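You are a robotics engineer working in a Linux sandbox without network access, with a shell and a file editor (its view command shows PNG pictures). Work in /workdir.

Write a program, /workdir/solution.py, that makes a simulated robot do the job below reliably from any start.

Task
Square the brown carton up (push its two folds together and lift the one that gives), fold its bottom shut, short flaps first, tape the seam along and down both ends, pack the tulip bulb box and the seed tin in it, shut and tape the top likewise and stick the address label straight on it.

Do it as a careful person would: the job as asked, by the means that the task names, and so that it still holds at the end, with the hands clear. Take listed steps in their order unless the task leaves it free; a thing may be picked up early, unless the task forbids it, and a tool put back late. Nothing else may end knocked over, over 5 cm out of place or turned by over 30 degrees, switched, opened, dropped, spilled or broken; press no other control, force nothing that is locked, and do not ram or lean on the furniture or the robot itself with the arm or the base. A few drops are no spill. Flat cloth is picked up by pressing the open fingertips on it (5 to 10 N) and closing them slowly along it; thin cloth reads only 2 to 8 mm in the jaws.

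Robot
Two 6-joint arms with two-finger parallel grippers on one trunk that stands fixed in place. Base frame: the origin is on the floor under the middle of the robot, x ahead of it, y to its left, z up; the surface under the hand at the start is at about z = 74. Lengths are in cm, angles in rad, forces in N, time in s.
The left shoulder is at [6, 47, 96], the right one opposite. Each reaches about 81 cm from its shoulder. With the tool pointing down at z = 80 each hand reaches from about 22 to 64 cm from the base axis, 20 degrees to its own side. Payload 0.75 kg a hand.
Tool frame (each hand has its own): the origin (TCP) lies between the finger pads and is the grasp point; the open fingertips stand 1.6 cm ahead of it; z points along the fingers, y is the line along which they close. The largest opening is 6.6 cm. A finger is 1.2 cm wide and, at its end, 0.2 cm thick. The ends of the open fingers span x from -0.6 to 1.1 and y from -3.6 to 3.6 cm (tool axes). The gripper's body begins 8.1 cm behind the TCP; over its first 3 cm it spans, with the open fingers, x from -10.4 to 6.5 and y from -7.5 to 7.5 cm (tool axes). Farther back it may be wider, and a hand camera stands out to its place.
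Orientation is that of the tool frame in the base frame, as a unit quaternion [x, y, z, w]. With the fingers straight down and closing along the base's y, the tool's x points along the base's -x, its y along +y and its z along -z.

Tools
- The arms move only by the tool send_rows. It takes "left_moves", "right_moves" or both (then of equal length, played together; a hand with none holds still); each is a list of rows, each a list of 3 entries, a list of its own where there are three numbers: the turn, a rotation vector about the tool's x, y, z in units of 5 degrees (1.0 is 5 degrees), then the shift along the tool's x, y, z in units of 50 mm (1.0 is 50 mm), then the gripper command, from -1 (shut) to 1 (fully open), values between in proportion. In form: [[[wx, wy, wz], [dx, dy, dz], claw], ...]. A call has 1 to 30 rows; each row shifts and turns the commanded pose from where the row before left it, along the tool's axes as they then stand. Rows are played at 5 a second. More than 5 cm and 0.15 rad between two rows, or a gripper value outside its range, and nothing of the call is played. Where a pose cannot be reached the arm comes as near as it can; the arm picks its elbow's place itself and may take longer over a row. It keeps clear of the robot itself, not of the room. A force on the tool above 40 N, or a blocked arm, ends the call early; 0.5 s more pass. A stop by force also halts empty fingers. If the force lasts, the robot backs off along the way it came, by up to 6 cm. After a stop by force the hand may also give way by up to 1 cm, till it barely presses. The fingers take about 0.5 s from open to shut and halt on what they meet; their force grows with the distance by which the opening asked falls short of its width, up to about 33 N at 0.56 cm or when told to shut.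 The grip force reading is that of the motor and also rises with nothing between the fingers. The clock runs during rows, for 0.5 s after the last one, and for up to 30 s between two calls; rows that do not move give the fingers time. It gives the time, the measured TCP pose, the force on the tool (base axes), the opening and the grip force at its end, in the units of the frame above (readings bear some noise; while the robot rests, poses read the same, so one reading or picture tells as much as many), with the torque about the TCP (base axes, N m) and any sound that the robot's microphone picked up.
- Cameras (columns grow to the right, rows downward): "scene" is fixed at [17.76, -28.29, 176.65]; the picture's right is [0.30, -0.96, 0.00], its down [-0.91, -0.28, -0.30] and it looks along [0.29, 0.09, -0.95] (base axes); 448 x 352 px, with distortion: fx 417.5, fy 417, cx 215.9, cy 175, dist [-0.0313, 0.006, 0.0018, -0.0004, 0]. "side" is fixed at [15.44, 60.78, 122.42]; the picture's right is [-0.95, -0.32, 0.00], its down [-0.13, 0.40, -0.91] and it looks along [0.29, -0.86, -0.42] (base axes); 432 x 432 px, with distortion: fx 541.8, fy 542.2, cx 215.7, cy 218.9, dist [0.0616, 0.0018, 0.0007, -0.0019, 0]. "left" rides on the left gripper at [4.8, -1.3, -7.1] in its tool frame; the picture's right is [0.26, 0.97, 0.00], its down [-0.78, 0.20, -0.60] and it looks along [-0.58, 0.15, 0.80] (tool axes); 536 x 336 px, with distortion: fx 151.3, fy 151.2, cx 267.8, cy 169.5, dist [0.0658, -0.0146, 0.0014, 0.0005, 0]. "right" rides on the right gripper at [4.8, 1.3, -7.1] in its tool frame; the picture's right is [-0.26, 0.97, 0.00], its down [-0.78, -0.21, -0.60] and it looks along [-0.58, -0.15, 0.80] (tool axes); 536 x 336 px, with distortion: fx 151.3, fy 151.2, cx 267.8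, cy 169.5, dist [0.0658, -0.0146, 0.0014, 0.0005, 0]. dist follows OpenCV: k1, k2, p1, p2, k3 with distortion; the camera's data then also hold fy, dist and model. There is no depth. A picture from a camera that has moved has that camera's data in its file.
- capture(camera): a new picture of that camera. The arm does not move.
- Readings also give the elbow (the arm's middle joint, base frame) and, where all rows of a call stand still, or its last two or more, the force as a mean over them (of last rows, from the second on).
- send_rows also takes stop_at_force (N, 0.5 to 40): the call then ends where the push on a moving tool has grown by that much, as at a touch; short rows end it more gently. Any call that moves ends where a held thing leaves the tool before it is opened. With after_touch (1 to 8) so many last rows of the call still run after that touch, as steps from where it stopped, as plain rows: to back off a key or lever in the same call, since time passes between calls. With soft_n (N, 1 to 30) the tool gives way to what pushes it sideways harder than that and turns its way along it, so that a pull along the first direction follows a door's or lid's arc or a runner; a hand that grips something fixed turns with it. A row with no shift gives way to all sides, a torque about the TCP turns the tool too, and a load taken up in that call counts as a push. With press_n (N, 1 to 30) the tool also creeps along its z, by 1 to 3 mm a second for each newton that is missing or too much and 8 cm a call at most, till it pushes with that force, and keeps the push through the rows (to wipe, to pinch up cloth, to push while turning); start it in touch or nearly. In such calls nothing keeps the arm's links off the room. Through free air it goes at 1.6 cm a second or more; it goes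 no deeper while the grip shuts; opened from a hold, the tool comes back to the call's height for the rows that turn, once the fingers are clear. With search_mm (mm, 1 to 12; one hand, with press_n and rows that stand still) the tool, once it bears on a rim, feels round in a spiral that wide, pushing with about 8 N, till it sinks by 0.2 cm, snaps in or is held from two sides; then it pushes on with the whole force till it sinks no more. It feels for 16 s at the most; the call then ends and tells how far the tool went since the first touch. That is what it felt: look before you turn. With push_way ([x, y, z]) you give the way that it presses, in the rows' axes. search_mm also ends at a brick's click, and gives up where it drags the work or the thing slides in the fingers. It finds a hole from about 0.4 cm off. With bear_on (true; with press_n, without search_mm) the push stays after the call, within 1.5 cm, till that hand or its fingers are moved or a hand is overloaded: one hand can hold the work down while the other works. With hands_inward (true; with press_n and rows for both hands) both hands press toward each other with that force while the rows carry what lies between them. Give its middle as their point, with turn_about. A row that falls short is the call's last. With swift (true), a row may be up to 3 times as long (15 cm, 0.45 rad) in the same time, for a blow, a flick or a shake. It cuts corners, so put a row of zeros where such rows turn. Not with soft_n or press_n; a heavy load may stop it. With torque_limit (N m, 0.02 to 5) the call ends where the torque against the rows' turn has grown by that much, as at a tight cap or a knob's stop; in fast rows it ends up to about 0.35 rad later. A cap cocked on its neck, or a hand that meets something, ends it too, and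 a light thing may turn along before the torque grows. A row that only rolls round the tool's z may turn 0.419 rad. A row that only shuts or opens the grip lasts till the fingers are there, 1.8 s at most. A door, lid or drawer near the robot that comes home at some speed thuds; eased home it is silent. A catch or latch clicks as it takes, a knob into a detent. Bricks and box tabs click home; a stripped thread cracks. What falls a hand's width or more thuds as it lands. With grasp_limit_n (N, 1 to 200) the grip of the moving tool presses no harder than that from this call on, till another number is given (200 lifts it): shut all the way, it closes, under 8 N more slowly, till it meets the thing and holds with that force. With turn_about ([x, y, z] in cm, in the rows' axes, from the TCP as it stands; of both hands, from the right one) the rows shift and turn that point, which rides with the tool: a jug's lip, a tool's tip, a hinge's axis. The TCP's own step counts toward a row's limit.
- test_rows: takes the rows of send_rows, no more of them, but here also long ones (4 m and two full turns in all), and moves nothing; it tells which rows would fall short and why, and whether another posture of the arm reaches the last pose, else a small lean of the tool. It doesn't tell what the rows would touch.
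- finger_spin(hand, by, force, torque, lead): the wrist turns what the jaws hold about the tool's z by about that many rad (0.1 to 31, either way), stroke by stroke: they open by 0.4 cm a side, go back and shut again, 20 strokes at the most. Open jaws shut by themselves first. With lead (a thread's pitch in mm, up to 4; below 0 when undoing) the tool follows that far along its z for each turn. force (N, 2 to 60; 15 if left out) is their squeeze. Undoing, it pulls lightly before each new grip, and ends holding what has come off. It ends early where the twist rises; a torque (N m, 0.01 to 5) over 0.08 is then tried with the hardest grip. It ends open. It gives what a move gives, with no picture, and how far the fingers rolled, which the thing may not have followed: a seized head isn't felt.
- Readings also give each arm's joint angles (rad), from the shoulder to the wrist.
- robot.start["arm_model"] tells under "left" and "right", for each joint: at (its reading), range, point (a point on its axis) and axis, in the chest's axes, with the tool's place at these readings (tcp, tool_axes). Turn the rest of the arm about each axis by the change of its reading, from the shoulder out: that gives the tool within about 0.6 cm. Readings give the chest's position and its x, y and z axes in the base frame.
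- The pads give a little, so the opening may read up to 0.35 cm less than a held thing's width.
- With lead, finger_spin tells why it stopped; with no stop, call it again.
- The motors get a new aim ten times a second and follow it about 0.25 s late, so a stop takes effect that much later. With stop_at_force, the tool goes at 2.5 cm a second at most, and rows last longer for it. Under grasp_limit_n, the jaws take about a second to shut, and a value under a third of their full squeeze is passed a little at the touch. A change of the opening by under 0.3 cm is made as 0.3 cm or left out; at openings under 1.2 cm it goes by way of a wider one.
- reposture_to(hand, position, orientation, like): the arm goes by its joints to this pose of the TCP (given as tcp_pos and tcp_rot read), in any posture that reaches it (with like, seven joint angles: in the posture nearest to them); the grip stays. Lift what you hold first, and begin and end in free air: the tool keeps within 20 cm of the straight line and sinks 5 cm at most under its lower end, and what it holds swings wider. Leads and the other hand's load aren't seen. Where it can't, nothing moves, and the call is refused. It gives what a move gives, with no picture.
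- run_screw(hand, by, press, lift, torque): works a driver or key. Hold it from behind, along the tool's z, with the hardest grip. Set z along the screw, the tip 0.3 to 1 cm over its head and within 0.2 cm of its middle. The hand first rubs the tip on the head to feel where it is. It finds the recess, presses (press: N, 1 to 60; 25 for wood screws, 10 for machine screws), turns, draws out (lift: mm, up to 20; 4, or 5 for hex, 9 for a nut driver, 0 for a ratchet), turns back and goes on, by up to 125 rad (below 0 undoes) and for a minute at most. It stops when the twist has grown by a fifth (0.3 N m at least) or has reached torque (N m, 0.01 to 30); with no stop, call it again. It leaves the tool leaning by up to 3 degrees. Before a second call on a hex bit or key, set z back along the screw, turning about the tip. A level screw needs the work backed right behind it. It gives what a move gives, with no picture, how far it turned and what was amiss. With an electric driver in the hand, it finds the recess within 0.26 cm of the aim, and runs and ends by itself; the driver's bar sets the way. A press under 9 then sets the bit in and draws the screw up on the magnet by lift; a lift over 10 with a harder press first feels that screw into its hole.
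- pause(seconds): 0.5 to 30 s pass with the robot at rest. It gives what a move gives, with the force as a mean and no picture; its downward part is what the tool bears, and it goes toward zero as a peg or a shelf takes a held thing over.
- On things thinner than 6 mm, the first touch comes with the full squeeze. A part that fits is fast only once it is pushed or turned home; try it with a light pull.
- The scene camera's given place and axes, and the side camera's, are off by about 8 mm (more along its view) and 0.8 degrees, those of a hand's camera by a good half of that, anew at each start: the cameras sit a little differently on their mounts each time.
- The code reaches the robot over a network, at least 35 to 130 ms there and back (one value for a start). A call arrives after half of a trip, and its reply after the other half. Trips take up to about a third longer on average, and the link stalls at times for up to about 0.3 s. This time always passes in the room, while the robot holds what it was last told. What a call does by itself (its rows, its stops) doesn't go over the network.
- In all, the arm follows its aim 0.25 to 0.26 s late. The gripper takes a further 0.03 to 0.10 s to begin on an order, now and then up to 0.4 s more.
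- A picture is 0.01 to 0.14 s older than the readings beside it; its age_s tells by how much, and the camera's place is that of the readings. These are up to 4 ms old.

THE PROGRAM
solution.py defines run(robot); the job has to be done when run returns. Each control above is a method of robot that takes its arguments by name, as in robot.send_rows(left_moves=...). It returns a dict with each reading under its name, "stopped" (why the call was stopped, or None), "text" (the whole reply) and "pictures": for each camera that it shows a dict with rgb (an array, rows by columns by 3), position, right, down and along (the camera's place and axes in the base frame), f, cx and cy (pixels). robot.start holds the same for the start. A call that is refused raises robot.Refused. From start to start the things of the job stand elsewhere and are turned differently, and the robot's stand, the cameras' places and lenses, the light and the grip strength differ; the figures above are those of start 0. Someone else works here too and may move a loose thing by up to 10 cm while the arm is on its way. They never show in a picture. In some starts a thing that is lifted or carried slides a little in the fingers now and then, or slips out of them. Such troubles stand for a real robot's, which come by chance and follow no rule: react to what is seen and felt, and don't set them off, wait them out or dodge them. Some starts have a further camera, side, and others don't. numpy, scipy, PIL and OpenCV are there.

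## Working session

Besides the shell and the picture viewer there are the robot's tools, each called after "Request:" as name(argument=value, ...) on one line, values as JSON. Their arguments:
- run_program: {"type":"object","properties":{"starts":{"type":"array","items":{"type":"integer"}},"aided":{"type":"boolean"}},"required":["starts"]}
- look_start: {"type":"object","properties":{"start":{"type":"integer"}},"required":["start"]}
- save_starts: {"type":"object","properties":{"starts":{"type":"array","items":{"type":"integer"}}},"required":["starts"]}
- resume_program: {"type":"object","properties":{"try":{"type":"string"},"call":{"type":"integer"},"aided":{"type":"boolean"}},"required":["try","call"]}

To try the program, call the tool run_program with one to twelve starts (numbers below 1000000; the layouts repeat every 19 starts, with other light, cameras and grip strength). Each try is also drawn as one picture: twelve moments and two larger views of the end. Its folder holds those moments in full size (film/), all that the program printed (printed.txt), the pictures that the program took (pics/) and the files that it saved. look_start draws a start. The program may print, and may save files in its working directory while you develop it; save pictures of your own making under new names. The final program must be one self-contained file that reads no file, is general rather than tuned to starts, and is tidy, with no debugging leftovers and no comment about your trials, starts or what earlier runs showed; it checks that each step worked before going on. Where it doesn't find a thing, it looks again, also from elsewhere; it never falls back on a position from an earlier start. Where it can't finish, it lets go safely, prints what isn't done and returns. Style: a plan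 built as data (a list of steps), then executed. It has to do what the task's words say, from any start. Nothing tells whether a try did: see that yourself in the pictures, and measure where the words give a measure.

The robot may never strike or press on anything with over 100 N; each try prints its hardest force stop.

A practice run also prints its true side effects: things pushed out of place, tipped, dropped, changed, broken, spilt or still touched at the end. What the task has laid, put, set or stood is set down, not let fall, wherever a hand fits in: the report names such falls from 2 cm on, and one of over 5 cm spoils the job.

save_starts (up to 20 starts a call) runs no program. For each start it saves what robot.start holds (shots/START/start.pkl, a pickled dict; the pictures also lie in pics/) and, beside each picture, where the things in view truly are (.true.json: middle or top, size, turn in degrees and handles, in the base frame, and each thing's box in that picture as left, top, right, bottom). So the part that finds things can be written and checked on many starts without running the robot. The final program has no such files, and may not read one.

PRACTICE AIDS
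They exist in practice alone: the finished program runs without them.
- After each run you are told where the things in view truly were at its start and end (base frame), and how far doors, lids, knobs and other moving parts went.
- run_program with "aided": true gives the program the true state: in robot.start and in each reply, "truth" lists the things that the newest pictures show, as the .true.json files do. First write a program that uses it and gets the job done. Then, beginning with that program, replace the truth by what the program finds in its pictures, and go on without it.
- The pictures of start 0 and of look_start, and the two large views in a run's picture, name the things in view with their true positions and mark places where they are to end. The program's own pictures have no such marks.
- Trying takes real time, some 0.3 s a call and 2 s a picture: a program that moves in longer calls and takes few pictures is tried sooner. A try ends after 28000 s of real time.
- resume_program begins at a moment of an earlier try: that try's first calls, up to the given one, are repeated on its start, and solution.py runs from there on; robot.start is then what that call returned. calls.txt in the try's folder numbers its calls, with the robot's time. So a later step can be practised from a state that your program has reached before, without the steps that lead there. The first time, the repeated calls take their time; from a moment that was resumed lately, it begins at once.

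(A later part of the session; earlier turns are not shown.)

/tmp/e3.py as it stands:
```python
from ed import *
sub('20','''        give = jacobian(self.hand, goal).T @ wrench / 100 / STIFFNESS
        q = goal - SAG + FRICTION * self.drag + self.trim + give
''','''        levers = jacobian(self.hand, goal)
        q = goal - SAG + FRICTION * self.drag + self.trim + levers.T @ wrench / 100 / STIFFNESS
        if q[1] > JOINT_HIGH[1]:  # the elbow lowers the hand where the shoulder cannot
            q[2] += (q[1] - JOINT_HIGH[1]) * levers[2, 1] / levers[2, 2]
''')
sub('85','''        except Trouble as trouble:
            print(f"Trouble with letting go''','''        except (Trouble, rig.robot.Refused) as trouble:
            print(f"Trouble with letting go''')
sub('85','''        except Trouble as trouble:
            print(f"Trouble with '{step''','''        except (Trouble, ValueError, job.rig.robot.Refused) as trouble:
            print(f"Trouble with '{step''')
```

```bash
cd /workdir && cat src/45_job.py src/65_tape.py
```

```text
# ---------------------------------------------------------------- finding the things

LOOKOUT = {"left": tip(vec(24, 14, 108), aim(-25, 78)), "right": tip(vec(26, -38, 108), aim(0, 78))}
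ALL_ROUND = range(-180, 180, 10)
# Angles of an end's flaps: near, far, left and right.
OPEN, CREASED, STRAINED, AJAR, SHUT = (0, 0, 0, 0), (0, 0, 53, 53), (0, 12, 80, 80), (5, 50, 85, 85), (90, 90, 90, 90)
GUN_RESTS = (0, 0), (175, 0), (90, -7), (-90, 27), (-90, 10), (-90, -20), (0, 15), (180, 15)  # its roll and dip
HELD = 34, 0, 0.2, 0.5, 0, 0  # how the gun mostly hangs in the pinch


def held_pose(angle, along, across, up, roll, yaw):
    """The gun in the tool's frame, swung by angle from the fingers' line."""
    R = turn(Y, angle - 90) @ rot(rad(vec(roll, 0, yaw)))
    return Pose(R @ vec(along, across, up), R)


class Job:
    """The robot and what is known of the things on its table."""

    def __init__(self, robot):
        self.rig = Rig(robot)
        self.eyes = Eyes(self.rig)
        self.attempt = 0  # of the step at hand
        self.table = self.leaflet = self.label = self.gun = None
        self.flat, self.angle = None, 0  # the lying carton's left fold, and how far it is raised
        self.box, self.flaps = None, OPEN  # the middle of the standing carton's upper creases, and the flaps there
        self.gun_roll = 0  # 90 where the gun has fallen on edge, 180 on its other side
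        self.held, self.slant = None, 0  # the gun in the right hand, and its angle to the fingers
        self.holding = None  # how the left hand holds the flaps down
        self.items, self.filled = {}, 0  # where the items are, and how much of the carton's floor they cover
        self.places = {}  # where the carton is to be for each stage, and where the gun belongs
        self.label_grip = None  # azimuth and pitch of the fingers that hold the label

    def look_out(self, hand):
        """A picture from a hand that is raised over the table."""
        self.rig.arms[hand].grip = 1
        self.rig.fly(**{hand: LOOKOUT[hand]})
        self.rig.stay(hand, rows=2)
        picture = self.eyes.look(hand)
        self.rig.park(hand)
        return picture

    def find(self, name, seek, needed, lookouts=HANDS):
        for hand in (None, *lookouts):
            picture = self.look_out(hand) if hand else self.eyes.look()
            place, extras, match = seek(picture)
            self.report(name, place, extras, match, picture)
            if match >= needed:
                return place, extras
        raise Trouble(f"the {name} is not to be seen")

    def fixtures(self, with_gun=True):
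        return [STAND, *self.leaflet, *feeder_blocks(self.label), *(gun_blocks(self.gun) if with_gun else ())]

    def clearance(self, points, aim_at=None):
        """The gap between points and all things but the one that is aimed at."""
        blocks = self.fixtures(aim_at is not self.gun)
        blocks += [item_block(item, place) for item, place in self.items.items() if item is not aim_at]
        blocks += [box_block(self.box, FLAP * (self.flaps != SHUT))] if self.box not in (None, aim_at) else []
        return min(block.distance(points).min() for block in blocks)

    def find_table(self):
        """The table's outline, and the leaflet that leans at its back."""
        picture, grid = self.eyes.look(), floor_grid()
        wood = morph(morph(is_green(picture.sample(picture.log, grid)), cv2.MORPH_CLOSE, 3), cv2.MORPH_OPEN, 7)
        if wood.sum() * CELL**2 < 1500:
            raise Trouble("the table is not to be seen")
        self.table = ConvexHull(grid[wood, :2]).equations
        pale = (picture.sample(picture.shades["pale"], grid) > 0) & (self.inland(grid) > 0)
        for block in feeder_blocks(self.label):
            pale &= block.distance(grid, level=True) > 5
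        sheet, self.leaflet = largest(morph(pale, cv2.MORPH_CLOSE, 3)), []
        if sheet.sum() * CELL**2 > 130:
            middle, (s, t), yaw = cv2.minAreaRect(grid[sheet, :2].astype(np.float32))
            self.leaflet = [Block(Place(vec(*middle, TABLE) + 0.5 * z * X, yaw), both_ways(s / 2), both_ways(t / 2), (0, z + 4))
                            for z in (0, 4, 8, 12)]

    def inland(self, points):
        """How far within the table's outline points lie."""
        return -(points[..., :2] @ self.table[:, :2].T + self.table[:, 2]).max(-1)

    def at_box(self, points):
        return box_block(self.box).distance(points, level=True) < 2 if self.box else False

    def find_label(self):
        self.label, _ = self.find("label", lambda picture: locate(
            [picture], label_shape, search(picture, feeder_shape(), LABEL_LEVEL, ALL_ROUND, self.at_box)), 0.55)

    def find_gun(self):
        """One view is enough for a gun that lies where it belongs; it takes two to tell how a fallen one rests."""
        def shape(*rest):
            return gun_shape(gun_rest(*rest))

        def fitted(views, rests, give):
            return best_fit(locate(views, shape, search(view, shape(*rest)[:2], TABLE, ALL_ROUND, self.at_box), rest, (3, 3, 10, give, give))
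                            for view, rest in product(views, rests))

        def seek(picture):
            pictures.append(picture)
            place, rest, match = fitted([picture], GUN_RESTS[:1], 0.01)
            if not home or match > 0.55 and norm(place.p - home.p) < 4:
                return place, rest, match
            return fitted(pictures, GUN_RESTS, 4) if len(pictures) > 1 else (place, rest, 0)

        pictures, home = [], self.places and self.places["gun"].moved(z=TABLE - GUN_LEVEL)
        place, (roll, dip) = self.find("tape gun", seek, 0.5, ["right"])
        self.gun, self.gun_roll = place.moved(*gun_rest(roll, dip).p), 90 * round(abs(roll) / 90)

    def seek_item(self, picture, item):
        near = [(block, 7) for block in self.leaflet] + [(block, 1) for block in feeder_blocks(self.label)]
        near += [(item_block(TULIPS, self.items[TULIPS]), 1)] if item == TIN else []

        def barred(points):
            return np.any([self.inland(points) < -1, *[block.distance(points, level=True) < by for block, by in near]], 0)

        guesses = [search(picture, item_shape(item), TABLE, range(0, 180, 10) if item.oblong else [0], barred)]
        guesses += [self.items[item]] if item in self.items else []
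        return best_fit(locate([picture], lambda: item_shape(item), guess) for guess in guesses)

    def find_item(self, item):
        self.items[item], _ = self.find(item.name, lambda picture: self.seek_item(picture, item), 0.6)
        return self.items[item]

    def confirm_item(self, item):
        """Make sure, from the left hand just over it, that an item is still where it was seen."""
        picture, place = self.eyes.look("left"), self.items[item]
        seen, _, match = locate([picture], lambda: item_shape(item), place)
        self.report(item.name, seen, (), match, picture)
        if match < 0.65 or norm(seen.p - place.p) > 0.9 or item.oblong and abs(seen.yaw - place.yaw) > 8:
            raise Trouble(f"the {item.name} has been moved")

    def cover(self, shade, place, *halves):
        """How much of a level rectangle shows a shade, and how much does not."""
        picture, points = self.eyes.look(), place.world(cuboid(*[np.arange(-half, half, CELL) for half in halves], 0))
        shown = picture.sample(picture.shades[shade], points[None]) > 0.5
        self.trace("floor", shown.sum() * CELL**2, (~shown).sum() * CELL**2)
        return shown.sum() * CELL**2, (~shown).sum() * CELL**2

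    def find_lying_carton(self):
        """From above, raised walls can look like a shifted carton; so they are also seen from the left."""
        angles, aside = ((2,), []) if self.angle < 8 else ((2, 15, 23, 33, 48, 68, 87, 105), [self.look_out("left")])

        def merit(found):
            place, (angle,), match = found
            return match - (min(0.03 * norm(place.p - self.flat.p) + 0.003 * abs(angle - self.angle), 0.15) if self.flat else 0)

        def seek(picture):
            return max((locate([picture, *aside], tube_shape, search(picture, tube_shape(angle), TABLE, range(-135, -39, 5)),
                               [angle], (3, 3, 10, min(angle / 2, 6))) for angle in angles), key=merit)

        self.flat, (self.angle,) = self.find("lying carton", seek, 0.6)

    def find_box(self, near, flaps, lookouts=HANDS):
        """Look for the standing carton near a place, and where the most card shows."""
        level, shut = near.p[2], flaps == SHUT
        bends = [0.1] * 4 if shut else (20 if flaps == AJAR else 1.5, 5 + flaps[1], 3, 3)
        spread = 2, 2, 8, 8 if level == ON_FLAPS and not shut else 1, *bends, 0.12, 0.12
        grid = floor_grid((TABLE + level + FLAP * (not shut)) / 2)

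        def seek(picture):
            card = (picture.sample(picture.shades["card"], grid) > 0) & (self.inland(grid) > -8)
            outline = largest(morph(ndimage.binary_fill_holes(card), cv2.MORPH_OPEN, 8))
            guesses = [near] + [Place((*grid[outline, :2].mean(0), level), near.yaw + by) for by in (0, -25, 25) if outline.any()]
            return best_fit(locate([picture], lambda *x: box_shape(level, *x), guess, (0, *flaps, 0, 0), spread) for guess in guesses)

        self.box, _ = self.find("standing carton", seek, 0.5 if shut else 0.55, lookouts)
        self.flaps = flaps

    def find_gun_in_hand(self):
        """See how far the gun has swung in the pinch, from above and from between the left fingers."""
        tool, pictures = self.rig.right.pose, [self.eyes.look(), self.eyes.look("left")]
        shape = gun_shape() + [("card", cuboid((21, 24.3), (-2.2, -2), (-2.4, 2.4)))]

        def model(x):
            held = held_pose(*x)
            return [(shade, (corners @ held.R.T + held.p) @ tool.R.T + tool.p) for shade, corners in shape]

        x, match = best_fit(fit(pictures, model, vec(angle, *HELD[1:]), (8, 0.5, 0.2, 0.3, 1.5, 1.5)) for angle in range(20, 70, 8))
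        self.report("held", None, x, match, pictures[0])
        if match < 0.12:
            raise Trouble("the tape gun is not to be seen in the hand")
        self.hold_gun(held_pose(*x))

    def hold_gun(self, held):
        self.held = held
        self.slant = deg(np.arctan2(held.R[0, 0], held.R[2, 0]))
        self.rig.right.bear(GUN_WEIGHT, *[held.p + held.R @ point for point in (GUN_CENTRE, ROLLER)])


# ---------------------------------------------------------------- taping

def lifting_way(job, dip):
    """The way onto the gun's handle, up, round to where the gun points outward, and to the carton's right end."""
    gun, home, hanging = job.gun, job.places["gun"], held_pose(*HELD)
    facing, outward = gun.yaw + job.gun_roll, azimuth(home.p - SHOULDER["right"])
    ahead = np.clip(STAND_FRONT + 12 - gun.at(-6)[0], 0, 4)  # near the stand, the nose is not dragged back

    def way(lean, up, off, long_way):
        by = wrap(outward + off - facing)
        by -= long_way * np.copysign(360, by)
        lifting = [Pose(gun.at(1 + s, 0, 1 + z), aim(facing, pitch)) for s, z, pitch in ((0, 20, 90 - lean), (0, 0, 90 - lean), (2 + ahead, 14, 85 - lean))]
        turning = [Pose(gun.moved(6 + ahead).toward(home.moved(7), share).at(z=up), aim(facing + share * by, 70 - abs(lean) / 2))
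                   for share in np.linspace(0, 1, 7)]
        return [*lifting, *turning, Pose(home.at(10, 0, 33), aim(outward + off, 15)),
                *[with_gun(hanging, job.box, *stage) for stage in ((22, 4, -15, -6), (18, 3, -10, -6))]]

    def clear(way):
        noses = [pose.p + far * (cos(job.gun_roll) * cos(dip) * np.cross(pose.R[:, 1], Z) - sin(dip) * Z)
                 for pose, far in product(way[4:-3], (14, NOSE))]
        return min(job.clearance(hand_points(way[:3]), gun) + 1, job.clearance(vec(*noses), gun) - 3)

    return best_way(job.rig.right, (way(*how) for how in product((0, 25, -25), (31, 26), (45, 60, 30), (0, 1))), clear=clear)


def topple_gun(job):
    """Ease a gun that stands on edge over, to the side with more room."""
    def room(side):
        points = gun.world(sheet((-5, NOSE), (3 * side, 14 * side), 0))
        return min(job.clearance(points, gun), job.inland(points).min() + 3)

    rig, gun = job.rig, job.gun.moved(z=GUN_LEVEL - job.gun.p[2])
    side = max((1, -1), key=room)
    path = best_way(rig.right, ([gun.tool(12.4, side * t, z, az, pitch) for t, z in ((-6, 16), (-6, 6), (5, 6), (5, 16))]
                                for az, pitch in product((0, 180), (90, 70))))
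    rig.right.grip = -1
    rig.fly(right=path)
    rig.move(right=path[1:], step=1.2)
    rig.park("right")


def take_gun(job):
    """Pinch the handle from above, lift it so that the gun swings down in the pinch, and show it to the cameras."""
    if job.gun_roll == 90:
        topple_gun(job)
        job.find_gun()
        expect(job.gun_roll != 90, "the tape gun stands on edge")
    rig, path = job.rig, lifting_way(job, 52)
    rig.right.grip = 1
    rig.fly(right=path)
    rig.move(right=shifted(path[1], 3 * Z))
    rig.settle("right")
    rig.move(right=path[1], step=1)
    rig.jaws(rows=5, limit=200, right=-1)
    expect(1.8 < rig.right.width < 2.8, "the fingers missed the tape gun's handle")
    rig.move(right=path[2:-3], step=2.5, push={"right": GUN_WEIGHT * Z})
    rig.right.push = 0 * Z
    job.hold_gun(held_pose(*HELD))
    dip = deg(np.arccos(min(PAD_GRIP * rig.right.squeeze / (GUN_WEIGHT * GUN_CENTRE[0]), 0.75)))
    pitch = dip - HELD[0]
    for _ in range(3):
        rig.move(right=[Pose(path[-3].p, aim(azimuth(path[-3].R[:, 2]), pitch)), *path[-2:]], step=2.5, hold=2)
        job.find_gun_in_hand()
        pitch -= 0.5 * (HELD[0] - job.slant)
        if job.slant > HELD[0] - 3:
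            break
        rig.move(right=path[-2], step=2.5)


def gun_over(box, s, z, lean, t=0):
    """The gun's pose with the roller's middle at a point over the seam; it leans back by lean."""
    R = box.R @ turn(Y, -lean) @ np.column_stack([-Z, -X, Y])
    return Pose(box.at(s, t, z) - R @ ROLLER, R)


def with_gun(held, box, *stage):
    gun = gun_over(box, *stage)
    R = gun.R @ held.R.T
    return Pose(gun.p - R @ held.p, R)


class Strip:
    """Lays one strip: up the left end, along the seam, down the right end. Each 2 cm that stick are heard to rip."""

    WALL, TOP = LONG + CARD / 2 + ROLLER_RADIUS, CARD / 2 + ROLLER_RADIUS
    APPROACH = (20, 6, -20, -6), (8, 6, -15, -8), (-12, 5, -8, -8), (-15.5, 3, -5, -6)
    ASIDE = -1.4, 1.4, -3, 3

    def __init__(self, job):
        self.job, self.rig, self.box = job, job.rig, job.box
        self.stage, self.width = (-15, -5, 0), job.rig.right.width
        self.line = self.side = 0.0  # where the seam has been felt to be, and how far the arm has to aim off it

    def hand(self, *stage):
        return with_gun(self.job.held, self.box, *stage)

    @property
    def roller(self):
        pose = self.rig.right.pose
        return self.box.local(pose.p + pose.R @ self.rig.right.lever)

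    @property
    def lag(self):
        """How far the roller has given way, told by how far the handle has forced the jaws apart."""
        return np.interp(self.rig.right.width - self.width, (0.01, 0.04, 0.8), (0.6, 1.7, 7.5))

    def roll(self, s, z, lean, along=0, down=0, step=0.7, **options):
        """Move the roller, keeping it over the seam and pushing with these forces; give the number of rips."""
        stages = np.linspace(self.stage, (s, z, lean), int(abs(lean - self.stage[2]) / 6) + 2)[1:]
        self.stage, self.rig.heard = stages[-1], ""
        self.rig.move(right=[self.hand(*stage, self.line + self.side) for stage in stages], step=step,
                      push={"right": self.box.way(along, 0, -down)}, **options)
        self.side = np.clip(self.side + 0.5 * (self.line - self.roller[1]), -1.2, 1.2)
        self.job.trace("roller")
        return self.rig.heard.count("rip")

    def stick(self, stage, onward, off, along=0, down=0):
        """Roll on to a stage; where nothing rips, roll a little onward, then lift off and feel for the seam to either side."""
        if self.roll(*stage, along, down):
            return
        stage, middle = vec(*stage) + (*onward, 0), self.line
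        for by in (*self.ASIDE, None):
            if self.roll(*stage, 1.3 * along, 1.3 * down, hold=1):
                return
            expect(by and "snap" not in self.rig.heard, "the tape does not stick")
            if self.roll(*stage + (*off, 0)):
                self.roll(*stage, along, down)
                return
            self.line = middle + by
            self.roll(*stage + (*off, 0))

    def start(self):
        arm = self.rig.right
        self.rig.move(step=2.5, right=[self.hand(*stage) for stage in (*self.APPROACH, (-15.5, -2, 0, -2), self.stage)])
        for self.line in (0, *self.ASIDE):
            self.roll(-14, -5, -2, step=1.5)
            self.rig.settle("right", within=0.2)
            self.roll(-self.WALL - 0.5, -5, -2)
            bite, rips, free = 2.2, 0, arm.moment  # the gun gives way in the pinch
            for z in (-5, -4.5, -3.9):
                rips += self.roll(bite - self.WALL, z, 1, 5, hold=int(not rips))
                force = abs((arm.moment - free) @ arm.pose.R[:, 2]) / arm.lever[0]
                bite += np.clip(0.5 * (5 - force), 0, 0.8) * (not rips)
            rips = rips or self.roll(-self.WALL - 1, -3.9, -2)
            if rips:
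                break
        expect(rips, "the tape did not stick to the left end")
        if rips < 2:
            self.stick((bite - self.WALL, -3, 1), (0, 0.5), (-3.2, 0), 5)
        self.roll(bite - self.WALL, -1.2, 1, 5)
        self.roll(0.8 - self.WALL, -0.3, -2, 2)
        for s in (0.6 - self.WALL, -9):
            self.roll(s, self.TOP + 0.6, -4)

    def run_along(self):
        """The left hand makes way only once the tape has taken on both flaps."""
        force = 9
        self.roll(-9.4, self.TOP - 0.2, -4, 0, force, hold=1)
        expect(self.roller[2] > self.TOP - 1.2, "the roller is not on the carton")
        for s in np.linspace(-7.1, 6.7, 6):
            self.stick((s, self.TOP - 0.2, -6), (0.6, 0), (0, 1.2), 1, force)
            expect(self.lag < 3, "the roller has stuck")
            force = np.clip(force + 0.5 * (6 - self.rig.right.force[2]), 5, 16)
            if self.job.holding == across_seam:
                self.job.holding = beside_seam
                shift_hold(self.rig, "left", [round_gun(self.box), beside_seam(self.box)], 20, grip=-1)
        self.roll(9.4, self.TOP - 0.2, -6, 1, force)
        self.roll(10, self.TOP + 0.3, -8)
        self.roll(self.WALL + 1.5, self.TOP + 1, -70, step=2.5)

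    def finish(self):
        z = self.lag - 1.3
        self.roll(self.WALL + 1.7, z, -90, step=2)
        self.stick((self.WALL, z, -90), (-0.4, -0.5), (1.8, 0), -6)
        for z in np.arange(self.stage[1] - 0.6, -6, -0.6):
            ripped = self.roll(self.stage[0], z, -90, -7)
            if self.roller[2] - self.lag < (-3.1 if ripped else -5):
                break
        for lean in (-50, -40, -32, -24, -16):
            self.roll(self.WALL, -4.3, lean, -4, step=2)
            if "snap" in self.rig.heard:
                break
        self.rig.move(right=self.hand(self.WALL + 6, -3, lean), step=1.5, push={"right": 0 * Z})
        expect("snap" in self.rig.heard, "the blade did not cut the tape")

    def withdraw(self):
        """Take the gun off the carton from wherever it is."""
        stages = [stage for stage in self.APPROACH[::-1] if stage[0] > min(self.roller[0], 20) - 7]
        self.rig.move(right=[self.hand(*stage) for stage in stages], step=2, push={"right": 0 * Z})


def return_gun(job):
    """Stand the gun on its nose and lower the handle till it lies as it lay."""
    rig, gun = job.rig, job.places["gun"]
    reach = (NOSE - job.held.R[:, 0] @ (PINCH * Z - job.held.p)) * X

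    def hand(dip, pitch, az, up=0):
        pinch = gun.at(NOSE) + (up + 0.8 * sin(dip)) * Z - aim(gun.yaw + az, dip - 90) @ reach
        R = aim(gun.yaw + az, pitch)
        return Pose(pinch - PINCH * R[:, 2], R)

    def way(pitch, az):
        return [*[hand(66, 66 - job.slant, az, up) for up in (8, 2)],
                *[hand(dip, np.interp(dip, (0, 66), (pitch, 66 - job.slant)), np.interp(dip, (0, 30), (0.3 * az, az)))
                  for dip in range(66, -1, -11)]]

    Strip(job).withdraw()
    path = best_way(rig.right, (way(pitch, az) for az in (0, 15, 30) for pitch in (70, 52, 90)), onward=True)
    rig.move(right=path[:2], step=2.5)
    rig.settle("right", within=0.3)
    job.trace("gun")
    rig.right.bear()
    rig.move(right=path[2:], step=1.5)
    job.trace("gun")
    rig.jaws(rows=4, right=0.6)
    job.held = None
    rig.move(right=shifted(rig.right.target, 14 * Z))
    rig.park("right")
```

```bash
cd /workdir && cat dev.py e3.py lg.sh; cat src/40_things.py
```

```text
# ---------------- development harness (not part of the final program)
import warnings; warnings.simplefilter("ignore")
import os,pickle,base64,zlib,time,traceback,io
np.set_printoptions(suppress=True,precision=2,linewidth=200)
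_print=print
MOCK=bool(os.environ.get('MOCK')); TRACE=set(); LOG=[]
def log(*a,end='\n'): LOG.append(' '.join(map(str,a))+end); MOCK and _print(*a,end=end)
def flush():
    if not MOCK: open('log.txt','w').write(''.join(LOG))
class Proxy:
    def __init__(s,robot,n=0): s.r=robot; s.n=n; s.start=robot.start; s.Refused=robot.Refused; s.truth={}; s.all={}; s.t=0; s.pics=0; s.note(robot.start)
    def note(s,r):
        if isinstance(r.get('truth'),list) and r['truth']: s.truth={t['name']:t for t in r['truth']}; s.all.update(s.truth)
        if 'left_tcp_pos' in r: s.last=r; s.t=r.get('t',0)
    def __getattr__(s,k):
        if k.startswith('__') or k=='r': raise AttributeError(k)
        def f(**kw):
            s.n+=1
            try: r=getattr(s.r,k)(**kw)
            except s.Refused as e: log('  REFUSED',s.n,k,kw.get('hand'),np.round(s.last[kw['hand']+'_joint angles'],2) if 'hand' in kw else '',np.round(kw.get('like',0),2),e); raise
            s.note(r); s.pics+=k=='capture'
            ex=[l[:200] for l in r.get('text','').split('\n') if l.strip() and 'stops so far' not in l and not l.startswith(('t:','left_','right_','left joints','right joints','chest ','truth','picture'))] if k!='capture' else []
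            if ex and not MOCK: log('  [',s.n,ex,']') if 'heard' not in ex[0] or len(ex)>1 else log(ex[0][7:].upper(),end=' ')
            return r
        return f
    def __getstate__(s): return {'n':s.n,'all':s.all,'last':{k:v for k,v in s.last.items() if k!='pictures'}}
Eyes.__getstate__=lambda s:{**s.__dict__,'latest':{}}
class _P(pickle.Pickler):
    def persistent_id(s,o):
        if isinstance(o,(type,type(log))) and globals().get(o.__name__) is o and o.__module__==__name__: return o.__name__
class _U(pickle.Unpickler):
    def persistent_load(s,n): return globals()[n]
def ck(job,name):
    if not MOCK: f=io.BytesIO(); _P(f).dump(job); open(f'ck_{name}.bin','wb').write(zlib.compress(f.getvalue()))
    log(f'== {name} call {job.rig.robot.n} t {job.rig.robot.t:.0f}'); flush()
def restore(robot):
    job=_U(io.BytesIO(zlib.decompress(base64.b64decode(SAVED)))).load(); old=job.rig.robot.__dict__
    if MOCK: robot.load(old['last'],old['all'],{h:a.sent for h,a in job.rig.arms.items()})
    job.rig.robot=Proxy(robot,old['n']); job.rig.robot.all={**old['all'],**job.rig.robot.all}; job.rig.robot.last=old['last']; job.rig.heard=''; job.__dict__.setdefault('holding',False); job.places.setdefault('gun',job.gun); [a.__dict__.setdefault('unsure',False) for a in job.rig.arms.values()]; return job
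def show(job,*hands,tag=''):
    for h in hands:
        a=job.rig.arms[h]; p,t=a.pose,a.target
        log(f' {tag}{h[0]} tip',tip_of(t).round(1),'err',(tip_of(p)-tip_of(t)).round(2),deg(rotvec(p.R@t.R.T)).round(1),'F',a.force.round(0),'w',a.width)
def tbox(T):
    T={k[13:]:v for k,v in T.items() if k.startswith('brown carton')}
    ax=lambda **S:unit(sum(s*vec(*T[n.replace('_',' ')]['axis']) for n,s in S.items() if n.replace('_',' ') in T))
    a=ax(left_wall=-1,right_wall=-1,back_wall=-1)
    e=ax(front_bottom_flap=-1,back_bottom_flap=1,front_top_flap=1,back_top_flap=-1)
    u=ax(left_bottom_flap=1,right_bottom_flap=-1,left_top_flap=-1,right_top_flap=1)
    c=np.mean([vec(*T[n]['centre'])+d for n,d in (('left wall',10.68*e),('right wall',-10.68*e),('back wall',-7.68*u),('',7.68*u)) if n in T],0)
    e=unit(e-a*(a@e)); return c,np.column_stack([e,a,np.cross(e,a)]),deg(np.arccos(e@u))
def describe(T):
    s=' '.join(f"{n[13:].replace(' wall','W').replace(' bottom flap','B').replace(' top flap','T')}={t['now']:.0f}" for n,t in sorted(T.items()) if "now" in t and (abs(t["now"])>2.5 or "wall" in n) and n[13:] not in ("back wall","right wall"))
    try: c,R,th=tbox(T); s+=f" c={c.round(1)} yaw={wrap(azimuth(R[:,0])+90,180)-90:.0f} ez={R[2,0]:.2f} a={R[:,1].round(2)}"
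    except Exception: pass
    return s
def state(job,*cams,tag=''):
    r=job.rig.robot; T={}
    for c in cams or ('scene',): r.truth={}; r.capture(camera=c); T.update(r.truth)
    r.truth=T; log('   ',tag,describe(T)); return T
def gun_pose(job,cam='right'):
    r=job.rig.robot
    if cam: r.capture(camera=cam)
    g=r.all['red tape gun']; P=job.rig.right.pose; h=vec(*g['handles'][0]); d=vec(*g['centre'])-h
    w=unit(np.cross(d,P.R[:,1])); u=turn(w,-deg(np.arctan2(1.8,9.35)))@unit(d); G=np.column_stack([u,np.cross(w,u),w]); return Pose(P.R.T@(h-P.p),P.R.T@G)
pl=lambda p:f"({p.p[0]:.1f},{p.p[1]:.1f},{p.yaw:.0f})"
def report(job,name,place,extras,match,picture):
    r=job.rig.robot; T=r.truth; s=f"   see {name} {pl(place) if place else ''} {np.round(extras,1) if len(extras) else ''} m={match:.2f} #{r.n}"
    try:
        if name=='held': h=gun_pose(job,None); s+=f" true {deg(np.arctan2(h.R[0,0],h.R[2,0])):.1f} {(h.R.T@h.p).round(1)} roller err {(held_pose(*extras).p+held_pose(*extras).R@ROLLER-h.p-h.R@ROLLER).round(1)}"
        elif 'carton' in name:
            s+=' | '+describe(T); w=T['brown carton']
            if name[0]=='l': s+=f" front err {(place.at(LONG)-w['centre'])[:2].round(1)} {wrap(place.yaw-w['yaw'],90):.1f}"
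            else: l=place.local(vec(*w['centre'])); s+=f" wall {l.round(1)} {wrap(place.yaw-w['yaw'],180):.1f}"
        else:
            t=T[{'label':'address label','tape gun':'red tape gun'}.get(name,name)]; c=t['handles'][0] if name=='tape gun' else t['centre']
            s+=f" err {(place.p-c)[:2].round(1)} {wrap(place.yaw-t['yaw'],90):.0f}"
    except Exception as e: pass
    log(s)
Job.report=report
def trace(job,k,*a):
    arm=job.rig.right; box=job.box; r=job.rig.robot
    if k=='step':
        if a[0]>FIRST: ck(job,str(a[0])); globals()['FIRST']=a[0]
        log('##',a[0],PLAN[a[0]].what)
        if MOCK: r.r.step=a[0]
        return
    if k=='places': log('   places',{n:pl(p) for n,p in job.places.items()},'from',pl(job.flat),'leaflet',[(pl(b.place),b.half.round()) for b in job.leaflet[:1]]); return
    if k in('misfit','floor','az','pinch'): log('  ',k,*[np.round(x,{'misfit':0,'az':2}.get(k,1)) for x in a]); return
    if MOCK: return
    if k=='hands': show(job,*HANDS); return
    aided=bool(r.all) and k in TRACE
    if k=='roller':
        f=lambda P:box.local(P.p+P.R@arm.lever).round(1); s=''
        if aided: h=gun_pose(job); P=arm.pose; G=box.R.T@P.R@h.R; s=f"true {box.local(P.p+P.R@(h.p+h.R@ROLLER)).round(1)} lean {deg(np.arctan2(G[0,0],-G[2,0])):.0f}"
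        log('  ',f(arm.target),f(arm.pose),(box.R.T@arm.force).round(),arm.width,s,'Mz',round(-100*arm.pose.R[:,2]@r.last['right_moment']))
        if 'slide' in TRACE:
            L=job.rig.left; r.truth={}; r.capture(camera='scene'); T=r.truth; s=''
            try: c,R,th=tbox(T); s=f"box {box.local(c).round(1)} yaw {wrap(azimuth(R[:,0])-box.yaw,180):.0f} ez {R[2,0]:.2f} "+' '.join(f"{n[13]}{n.split()[-2][0].upper()}{t['now']:.0f}" for n,t in sorted(T.items()) if 'flap' in n and 'now' in t)
            except Exception: pass
            log('        L',box.local(tip_of(L.pose)).round(1),(box.R.T@L.force).round(),s)
            job.rolls=getattr(job,'rolls',0)+1
            if job.rolls==globals().get('ROLLS'): raise KeyError('enough')
        return
    if k=='item': show(job,'left')
    if not aided: return
    if k in('box','tube'): show(job,*HANDS); state(job,'scene')
    if k=='label': r.capture(camera='scene'); l=r.all['address label']; log('   label',box.local(vec(*l['centre'])).round(1),round(wrap(l['yaw']+90-box.yaw)),l['tilt'],l['foot_top_z'])
    if k=='item': r.capture(camera='left'); t=r.all[a[0].name]; log('    item',t['centre'],t['yaw'],t['tilt'],box and box.local(vec(*t['centre'])).round(1))
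    if k=='gun': r.capture(camera='right'); g=r.all['red tape gun']; log('  gun',g['handles'][0],g['yaw'],g['tilt'],g['foot_top_z']); show(job,'right')
Job.trace=trace

def go(robot,first=0,last=99,job=None):
    global print
    job=job or (restore(robot) if 'SAVED' in globals() else Job(Proxy(robot))); globals()['JOB']=job
    if MOCK: robot.job=job
    def print(*a): log(*a); MOCK or _print(*a)
    try:
        globals()['FIRST']=first
        n=carry_out(job,PLAN[:last],first)
        if n<len(PLAN[:last]): print('GAVE UP at',n)
        else: ck(job,str(n))
    except Exception as e:
        if MOCK: raise
        print('CRASH',repr(e)[:200]); log(traceback.format_exc())
    flush(); return job
DATA=[]
def _note(s,r,hands,o=Rig.note):
    if not MOCK and not r['stopped']:
        for h in hands:
            a=s.arms[h]; q=np.delete(r[h+'_joint angles'],2)*JOINT_SIGN[h]; c=inverse(h,a.sent,q)
            if c is not None: DATA.append(np.r_[FIRST,s.robot.n,h=='right',q,c,a.goal,r[h+'_ft_force'],r[h+'_moment'],a.push,a.lever,a.weight*a.centre])
    return o(s,r,hands)
Rig.note=_note
_flush=flush
def flush():
    _flush()
    if not MOCK: np.save('data.npy',np.array(DATA))
def trace_both(job,tag):
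    b=job.box; r=job.rig.robot; r.truth={}; r.capture(camera='scene'); T=r.truth; s=''
    try: c,R,th=tbox(T); s=f"box {b.local(c).round(1)} yaw {wrap(azimuth(R[:,0])-b.yaw,180):.0f} tilt {deg(b.R.T@R[:,1])[:2].round()} th {th:.0f} "+' '.join(f"{n[13]}{n.split()[-2][0].upper()}{t['now']:.0f}" for n,t in sorted(T.items()) if 'flap' in n and 'now' in t and abs(t['now'])>2)
    except Exception: pass
    log(tag,*[f"{b.local(tip_of(a.pose)).round(1)} F{(-b.R.T@a.force).round()}" for a in job.rig.arms.values()],job.rig.right.width,job.rig.right.squeeze,s)
TRACE={'tube','box','gun','label','roller'}
def tip_gun(job,side):
    rig,g=job.rig,job.gun
    def P(z,r,back=0): R=turn(g.way(1),r*side)@aim(g.yaw,90); return Pose(g.at(1,0,z)-back*R[:,2],R)
    path=[P(20,0),P(1,0),P(7,20),P(7,85),P(7,85,7),P(20,60,7)]
    rig.right.grip=1; rig.fly(right=path); rig.move(right=path[1],step=1.5); rig.jaws(rows=5,limit=200,right=-1)
    rig.move(right=path[2:4],step=1,push={'right':2*Z}); rig.right.push=0*Z; rig.jaws(right=1); rig.move(right=path[4:],step=1); rig.park()
def run(robot):
    job=go(robot); k=int(robot.start['left_tcp_pos'][0]*100)%3
    if k and '== 27' in ''.join(LOG):
        log('## 99 TIP',k)
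        try: tip_gun(job,1 if k==1 else -1); go(robot,23,24,job)
        except Exception as e: log('EXP',repr(e))
        flush()
#!/bin/bash
# lg.sh RUNDIR first [last] : log of steps first..last
awk -v a="$2" -v b="${3:-99}" '/## [0-9]+ /{match($0,/## [0-9]+/); n=substr($0,RSTART+3,RLENGTH-3)+0} n>=a&&n<=b' runs/$1*/log.txt | sed 's/brown carton//; s/  */ /g; s/; the commanded pose.*//' | awk '$0!=p{print}{p=$0}' | cut -c1-${W:-190}


# ---------------------------------------------------------------- the things' measures and shapes

CARD, FLAP = 0.35, 7.5
LONG, WIDE, HIGH = 10.68, 7.68, 5.15  # from the carton's middle to its walls' and long flaps' creases
FLAT = 2 * (LONG + WIDE)  # from fold to fold of the flat carton
ON_FLAPS, ON_BOTTOM = TABLE + 2 * HIGH + FLAP - 0.05, TABLE + 2 * HIGH + 0.1  # heights of the upper creases
ROLLER, ROLLER_RADIUS = vec(23.45, -3.27, 0), 1.25  # in the gun's frame, from the handle's middle
NOSE, GUN_LEVEL = 24.0, TABLE + 2.9
GUN_WEIGHT, GUN_CENTRE = 4.0, vec(13, 1.2, 0)
GUN_BODY = np.vstack([drum(12.4, 2.5, (-2.9, 2.7), 5.5), cuboid((-6, 0, 6), (-1.2, 1.2), (-1.7, 1.7)),
                      cuboid((22, 24.7), (-4.5, -2), (-2.9, 0, 2.7))])
PAD_GRIP = 1.07  # torque (N cm) that the pads hold for each newton of squeeze
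PINCH = 0.6  # how far ahead of the TCP a handle pivots
LABEL, LABEL_LEVEL = (11.4, 7.6), TABLE + 7.5

# An item's stowage: how far right of the carton's middle it goes, and the turn, tilt and lean of the hand there.
Item = namedtuple("Item", "name length width height oblong weight stowage")
TULIPS = Item("tulip bulb box", 13.0, 5.2, 7.0, True, 1.5, (-0.3, 90, 5, 0))
TIN = Item("seed tin", 5.5, 5.5, 7.5, False, 1.0, (-5.7, 141, 1, 16))


def both_ways(half):
    return -half, half


def tube_shape(angle):
    """The lying carton, from its left fold, with its side walls raised by angle."""
    s, z = 2 * WIDE * cos(angle), 2 * WIDE * abs(sin(angle))
    ends, width = vec(0.22, 2 * LONG - 0.22), both_ways(HIGH + FLAP + 0.1)
    return [("card", np.vstack([cuboid(ends, width, (0, CARD)), cuboid(ends + s, width, z + 1.5 * CARD)]))]


def box_shape(level, shear=0, near=0, far=0, left=0, right=0, *sway):
    """The standing carton, from the middle of its upper creases, with its flaps bent in by these angles."""
    def walls(z):
        return cuboid(both_ways(LONG + CARD / 2), both_ways(WIDE + CARD / 2), z)

    def flap(out, half, reach, z, angle):
        crease = np.outer(both_ways(half), np.cross(Z, out)) + (reach + CARD / 2) * out + z * Z
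        return np.vstack([crease, crease + FLAP * (cos(angle) * Z - sin(angle) * out)])

    parts = [walls((-2 * HIGH, 0))]
    if level == ON_FLAPS:
        parts.append(np.vstack([walls(-2 * HIGH), walls(TABLE - level) + (*sway, 0)]))
    if near < 80:
        parts += [flap(-Y, LONG - 0.2, WIDE, 0, near), flap(Y, LONG - 0.2, WIDE, 0, far)]
    if left < 30:
        parts += [flap(-X, WIDE - 0.3, LONG, -0.4, left), flap(X, WIDE - 0.3, LONG, -0.4, right)]
    parts = [("card", part) for part in parts] + [("lit card", walls(CARD / 2))] * int(near >= 80)
    return [(shade, part + np.outer(part[:, 1] * sin(shear), X)) for shade, part in parts]


def item_shape(item):
    if item.oblong:
        return [("pale", cuboid(both_ways(item.length / 2), both_ways(item.width / 2), (0, item.height)))]
    return [("metal", drum(0, 0, item.height, item.width / 2))]


def label_shape():
    return [("paper", cuboid(both_ways(LABEL[0] / 2), both_ways(LABEL[1] / 2), 0))]


def feeder_shape():
    """The label, and the feeder's top on three sides of it."""
    rims = ((6.2, 8.5), (-6, 6)), ((-3, 8), (4.3, 6)), ((-3, 8), (-6, -4.3))
    return label_shape() + [("grey", cuboid(s, t, 0)) for s, t in rims]


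def gun_rest(roll, dip):
    """How the gun rests over a point of the table, rolled about its handle and with its nose dipping."""
    R = turn(Y, dip) @ turn(X, roll)
    return Pose(-(GUN_BODY @ R.T)[:, 2].min() * Z, R)


def gun_shape(pose=Pose(0 * Z, np.eye(3))):
    """The gun's handle and roll, and what else shows from above: the hub, the side plate or, on edge, the tape."""
    plate = vec((5, -1.4, -2.8), (24.1, -3.9, -2.8), (24.2, -3, -2.8), (16, 4.3, -2.8), (5, 4.3, -2.8))
    tape = np.vstack([cuboid(s, t, (-2.4, 2.4)) for s, t in ((14, -2), (24.3, -2.2), (24.5, -3.5))])
    side = round(pose.R[2, 2])
    parts = [("red", cuboid((-6, 5.5 + side / 2), (-1.2, 1.2), (-1.7, 1.7))), ("card", drum(12.4, 2.5, (-2.4, 2.4), 5.5)),
             {1: ("red", drum(12.4, 2.5, 2.5, 3.8)), 0: ("card", tape), -1: ("pale", plate)}[side]]
    return [(shade, corners @ pose.R.T + pose.p) for shade, corners in parts]


class Block:
    """A level box that stands for a thing in the way."""

    def __init__(self, place, s, t, z):
        low, high = vec(s, t, z).T
        self.place, self.half = place.moved(*(low + high) / 2), (high - low) / 2

    def distance(self, points, level=False):
        return (np.abs(self.place.local(points)) - self.half)[..., :2 if level else 3].max(-1)


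def item_block(item, place):
    return Block(place, both_ways(item.length / 2), both_ways(item.width / 2), (0, item.height))


def box_block(box, flaps=0):
    return Block(box, both_ways(LONG + CARD / 2), both_ways(WIDE + CARD / 2), (TABLE - box.p[2], CARD + flaps))


def feeder_blocks(label):
    return [Block(label, (-3.3, 8.6), (-6.2, 6.2), (-9, 0)), Block(label, (-5.7, 0), (-3.8, 3.8), (-3, 0))]


def gun_blocks(gun):
    return [Block(gun, s, t, (-4, 2.9)) for s, t in (((-6, 6), (-1.2, 1.2)), ((5, 18), (-3, 8)), ((18, 24.7), (-4.5, 3)))]


ORIGIN = Place((0, 0, 0), 0)
STAND = Block(ORIGIN, (-40, STAND_FRONT), (-90, 90), (0, STAND_TOP))
```

```bash
cd /workdir && cat t25.py; for s in 81 84 90 92 93 94 96; do echo "--- $s"; W=150 ./lg.sh 118_start$s 25 26 | grep -v "^==" | head -24; done
```

```text
# t25.py RUNDIR step hand : tip, error and force per call in the box frame
import numpy as np,glob,cv2,sys,re
exec(open('src/10_geometry.py').read())
np.set_printoptions(suppress=True,precision=1,linewidth=200,formatter={'float':lambda x:f"{x:5.1f}"})
for d in sorted(glob.glob(f'runs/{sys.argv[1]}')):
    st=int(sys.argv[2]); D=np.load(d+'/data.npy'); log=open(d+'/log.txt').read().split(f'## {st} ')
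    if len(log)<2: continue
    x,y,a=map(float,re.findall(r"see standing carton \((.*?)\)",log[0])[-1].split(',')); B=Place(vec(x,y,91.8 if st<14 else 84.7),a)
    D=D[(D[:,0]==st)&np.isin(D[:,2],[ 'lr'.index(c) for c in sys.argv[3]])]; print(d)
    if len(sys.argv)>4: D=eval('D['+sys.argv[4]+']')
    for r in D:
        h=HANDS[int(r[2])]; P,Q=forward(h,r[3:9]),forward(h,r[15:21])
        print(int(r[1]),h[0],B.local(tip_of(Q)),'err',(tip_of(P)-tip_of(Q))@B.R,'push',r[27:30]@B.R,'F',-r[21:24]@B.R)
--- 81
## 25 peel the label off the feeder
 see label (59.1,3.7,24) m=1.00 #781 err [-0. 0.1] -1
 label [-0.5 3.4 6.3] -1 29 [87.9, 93.4]
 az [-20 12] 0.31 0.31 1.7
 floor 46.1 1.9
## 26 stick the label on
 label [0.1 3.7 1.2] -2 10 [84.4, 86.7]
 label [0.1 3.7 1.1] -2 8 [84.4, 86.6]
 label [-0.1 3.8 0.5] -2 0 [84.4, 85.4]
 label [-0.1 3.7 0.1] -2 0 [84.4, 84.5]
 see standing carton (41.1,-21.0,-69) [-0.2 90. 90. 90. 90. 0. 0. ] m=0.86 #832 | 
 see label (44.7,-19.2,-70) m=1.00 #832 err [-0.1 0.2] 0
--- 84
## 25 peel the label off the feeder
 see label (48.6,6.0,5) m=1.00 #756 err [ 0.3 -0.1] -0
 label [-0.7 3.6 6.1] -1 30 [87.7, 93.2]
 az [-20 12] 0.21 0.21 3.97
 floor 43.7 4.3
## 26 stick the label on
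 label [-0. 3.7 1.1] -2 7 [84.4, 86.5]
 label [-0. 3.7 1. ] -2 4 [84.4, 86.3]
 label [-0.3 3.7 0.5] -1 0 [84.4, 85.3]
 label [-0.2 3.6 0.1] -2 0 [84.4, 84.5]
 see standing carton (37.7,-11.4,-58) [ 1. 90. 90. 90. 90. 0. 0.] m=0.79 #808 | wall [-0. 7.5 -5.2] -0.1
 see label (41.1,-9.3,-59) m=1.00 #808 err [ 0.2 -0.1] 1
--- 90
## 25 peel the label off the feeder
 see label (53.8,-2.9,-30) m=1.00 #687 err [0.8 0.3] 0
 label [-0.8 2.4 6. ] -3 29 [87.6, 93.2]
 az [-30 12] 0.5 0.5 4.76
 floor 45.9 2.1
## 26 stick the label on
 label [-0. 2.3 1.2] -3 11 [84.4, 86.7]
 label [-0.1 2.3 1.1] -3 10 [84.4, 86.6]
 label [-2.3 1.7 0.6] -4 0 [84.4, 85.6]
 [ 727 ['stopped in row 9 (left hand): the force on the tool passed its limit at 40 N (the readings are from after the stop)
Trouble with 'stick the label on': stopped in row 9 (left hand): the force on the tool passed its limit at 40 N (the readings are from after the stop)
 [ 734 ['the left upper arm leant on something, up to 26 N'] ]
THUD, THUD, THUD GAVE UP at 26
--- 92
## 25 peel the label off the feeder
 see label (59.1,6.4,-0) m=1.00 #641 err [ 0.1 -0.1] -0
 label [-0.8 3.6 5.9] -1 30 [87.5, 93.1]
 az [-20 12] 0.49 0.0 4.92
 floor 44.7 3.3
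## 26 stick the label on
 label [-0.2 3.7 1.1] -2 7 [84.4, 86.5]
 label [-0.2 3.7 1. ] -2 6 [84.4, 86.5]
 label [-0.3 3.6 0.5] -2 0 [84.4, 85.4]
 label [-0.4 3.5 0.1] -2 0 [84.4, 84.5]
 see standing carton (39.8,-10.4,-62) [-1.1 90. 90. 90. 90. 0. 0. ] m=0.83 #695 | wall [-0.3 7.6 -5.2] -0.2
 see label (43.1,-8.3,-64) m=1.00 #695 err [0.1 0. ] -0
--- 93
## 25 peel the label off the feeder
 see label (36.4,19.3,36) m=1.00 #773 err [0.3 0.3] 0
 label [-0.7 2.9 5.9] -1 32 [87.6, 93.0]
 az [-10 28] 4.01 4.01 4.28
 floor 44.3 3.7
## 26 stick the label on
 label [0. 2.8 0.9] -2 1 [84.4, 86.1]
 label [0. 2.9 0.9] -2 1 [84.4, 86.1]
 label [-0.2 2.9 0.2] -2 0 [84.4, 84.8]
 label [-0.1 2.8 0.1] -2 0 [84.4, 84.5]
 see standing carton (37.2,-10.5,-68) [-0.6 90. 90. 90. 90. 0. 0. ] m=0.77 #824 | wall [ 0.1 7.5 -5.2] -0.2
 see label (40.3,-8.9,-70) m=0.98 #824 err [0.4 0.3] 0
--- 94
## 25 peel the label off the feeder
 see label (57.2,6.3,20) m=0.98 #650 err [ 0.5 -0. ] -0
 label [-0.6 3.4 6.2] 0 29 [87.9, 93.3]
 az [-20 12] 0.97 0.85 0.58
 floor 43.2 4.8
## 26 stick the label on
 label [-0. 3.4 1. ] -1 7 [84.4, 86.4]
 label [-0.1 3.3 0.9] -1 4 [84.4, 86.1]
 label [-0.2 3.2 0.2] -1 1 [84.4, 84.8]
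 label [-0.1 3.1 0.1] -1 0 [84.4, 84.5]
 see standing carton (40.8,-14.6,-83) [-0.1 90. 90. 90. 90. 0. 0. ] m=0.80 #699 | wall [-0.2 7.3 -5.2] -0.5
 see label (44.7,-14.0,-85) m=1.00 #699 err [0.4 0.1] 0
--- 96
## 25 peel the label off the feeder
 see label (59.3,0.9,-1) m=1.00 #669 err [ 0.3 -0.6] -1
 label [-1.2 3.3 6.3] 0 30 [88.0, 93.5]
 az [-20 12] 3.61 3.38 1.84
 floor 45.2 2.8
## 26 stick the label on
 label [-0.7 3.1 1.2] -3 8 [84.5, 86.7]
 label [-0.6 2.9 1.1] -5 6 [84.5, 86.6]
 label [-0.8 2.9 0.4] -5 0 [84.5, 85.1]
 label [-0.6 2.7 0.1] -5 0 [84.5, 84.5]
 see standing carton (40.2,-14.4,-83) [-0.9 90. 90. 90. 90. 0. 0. ] m=0.83 #722 | wall [-0.5 7.7 -5.2] -1.2
 see label (43.4,-13.6,-89) m=1.00 #722 err [ 0.2 -0.3] -1
```

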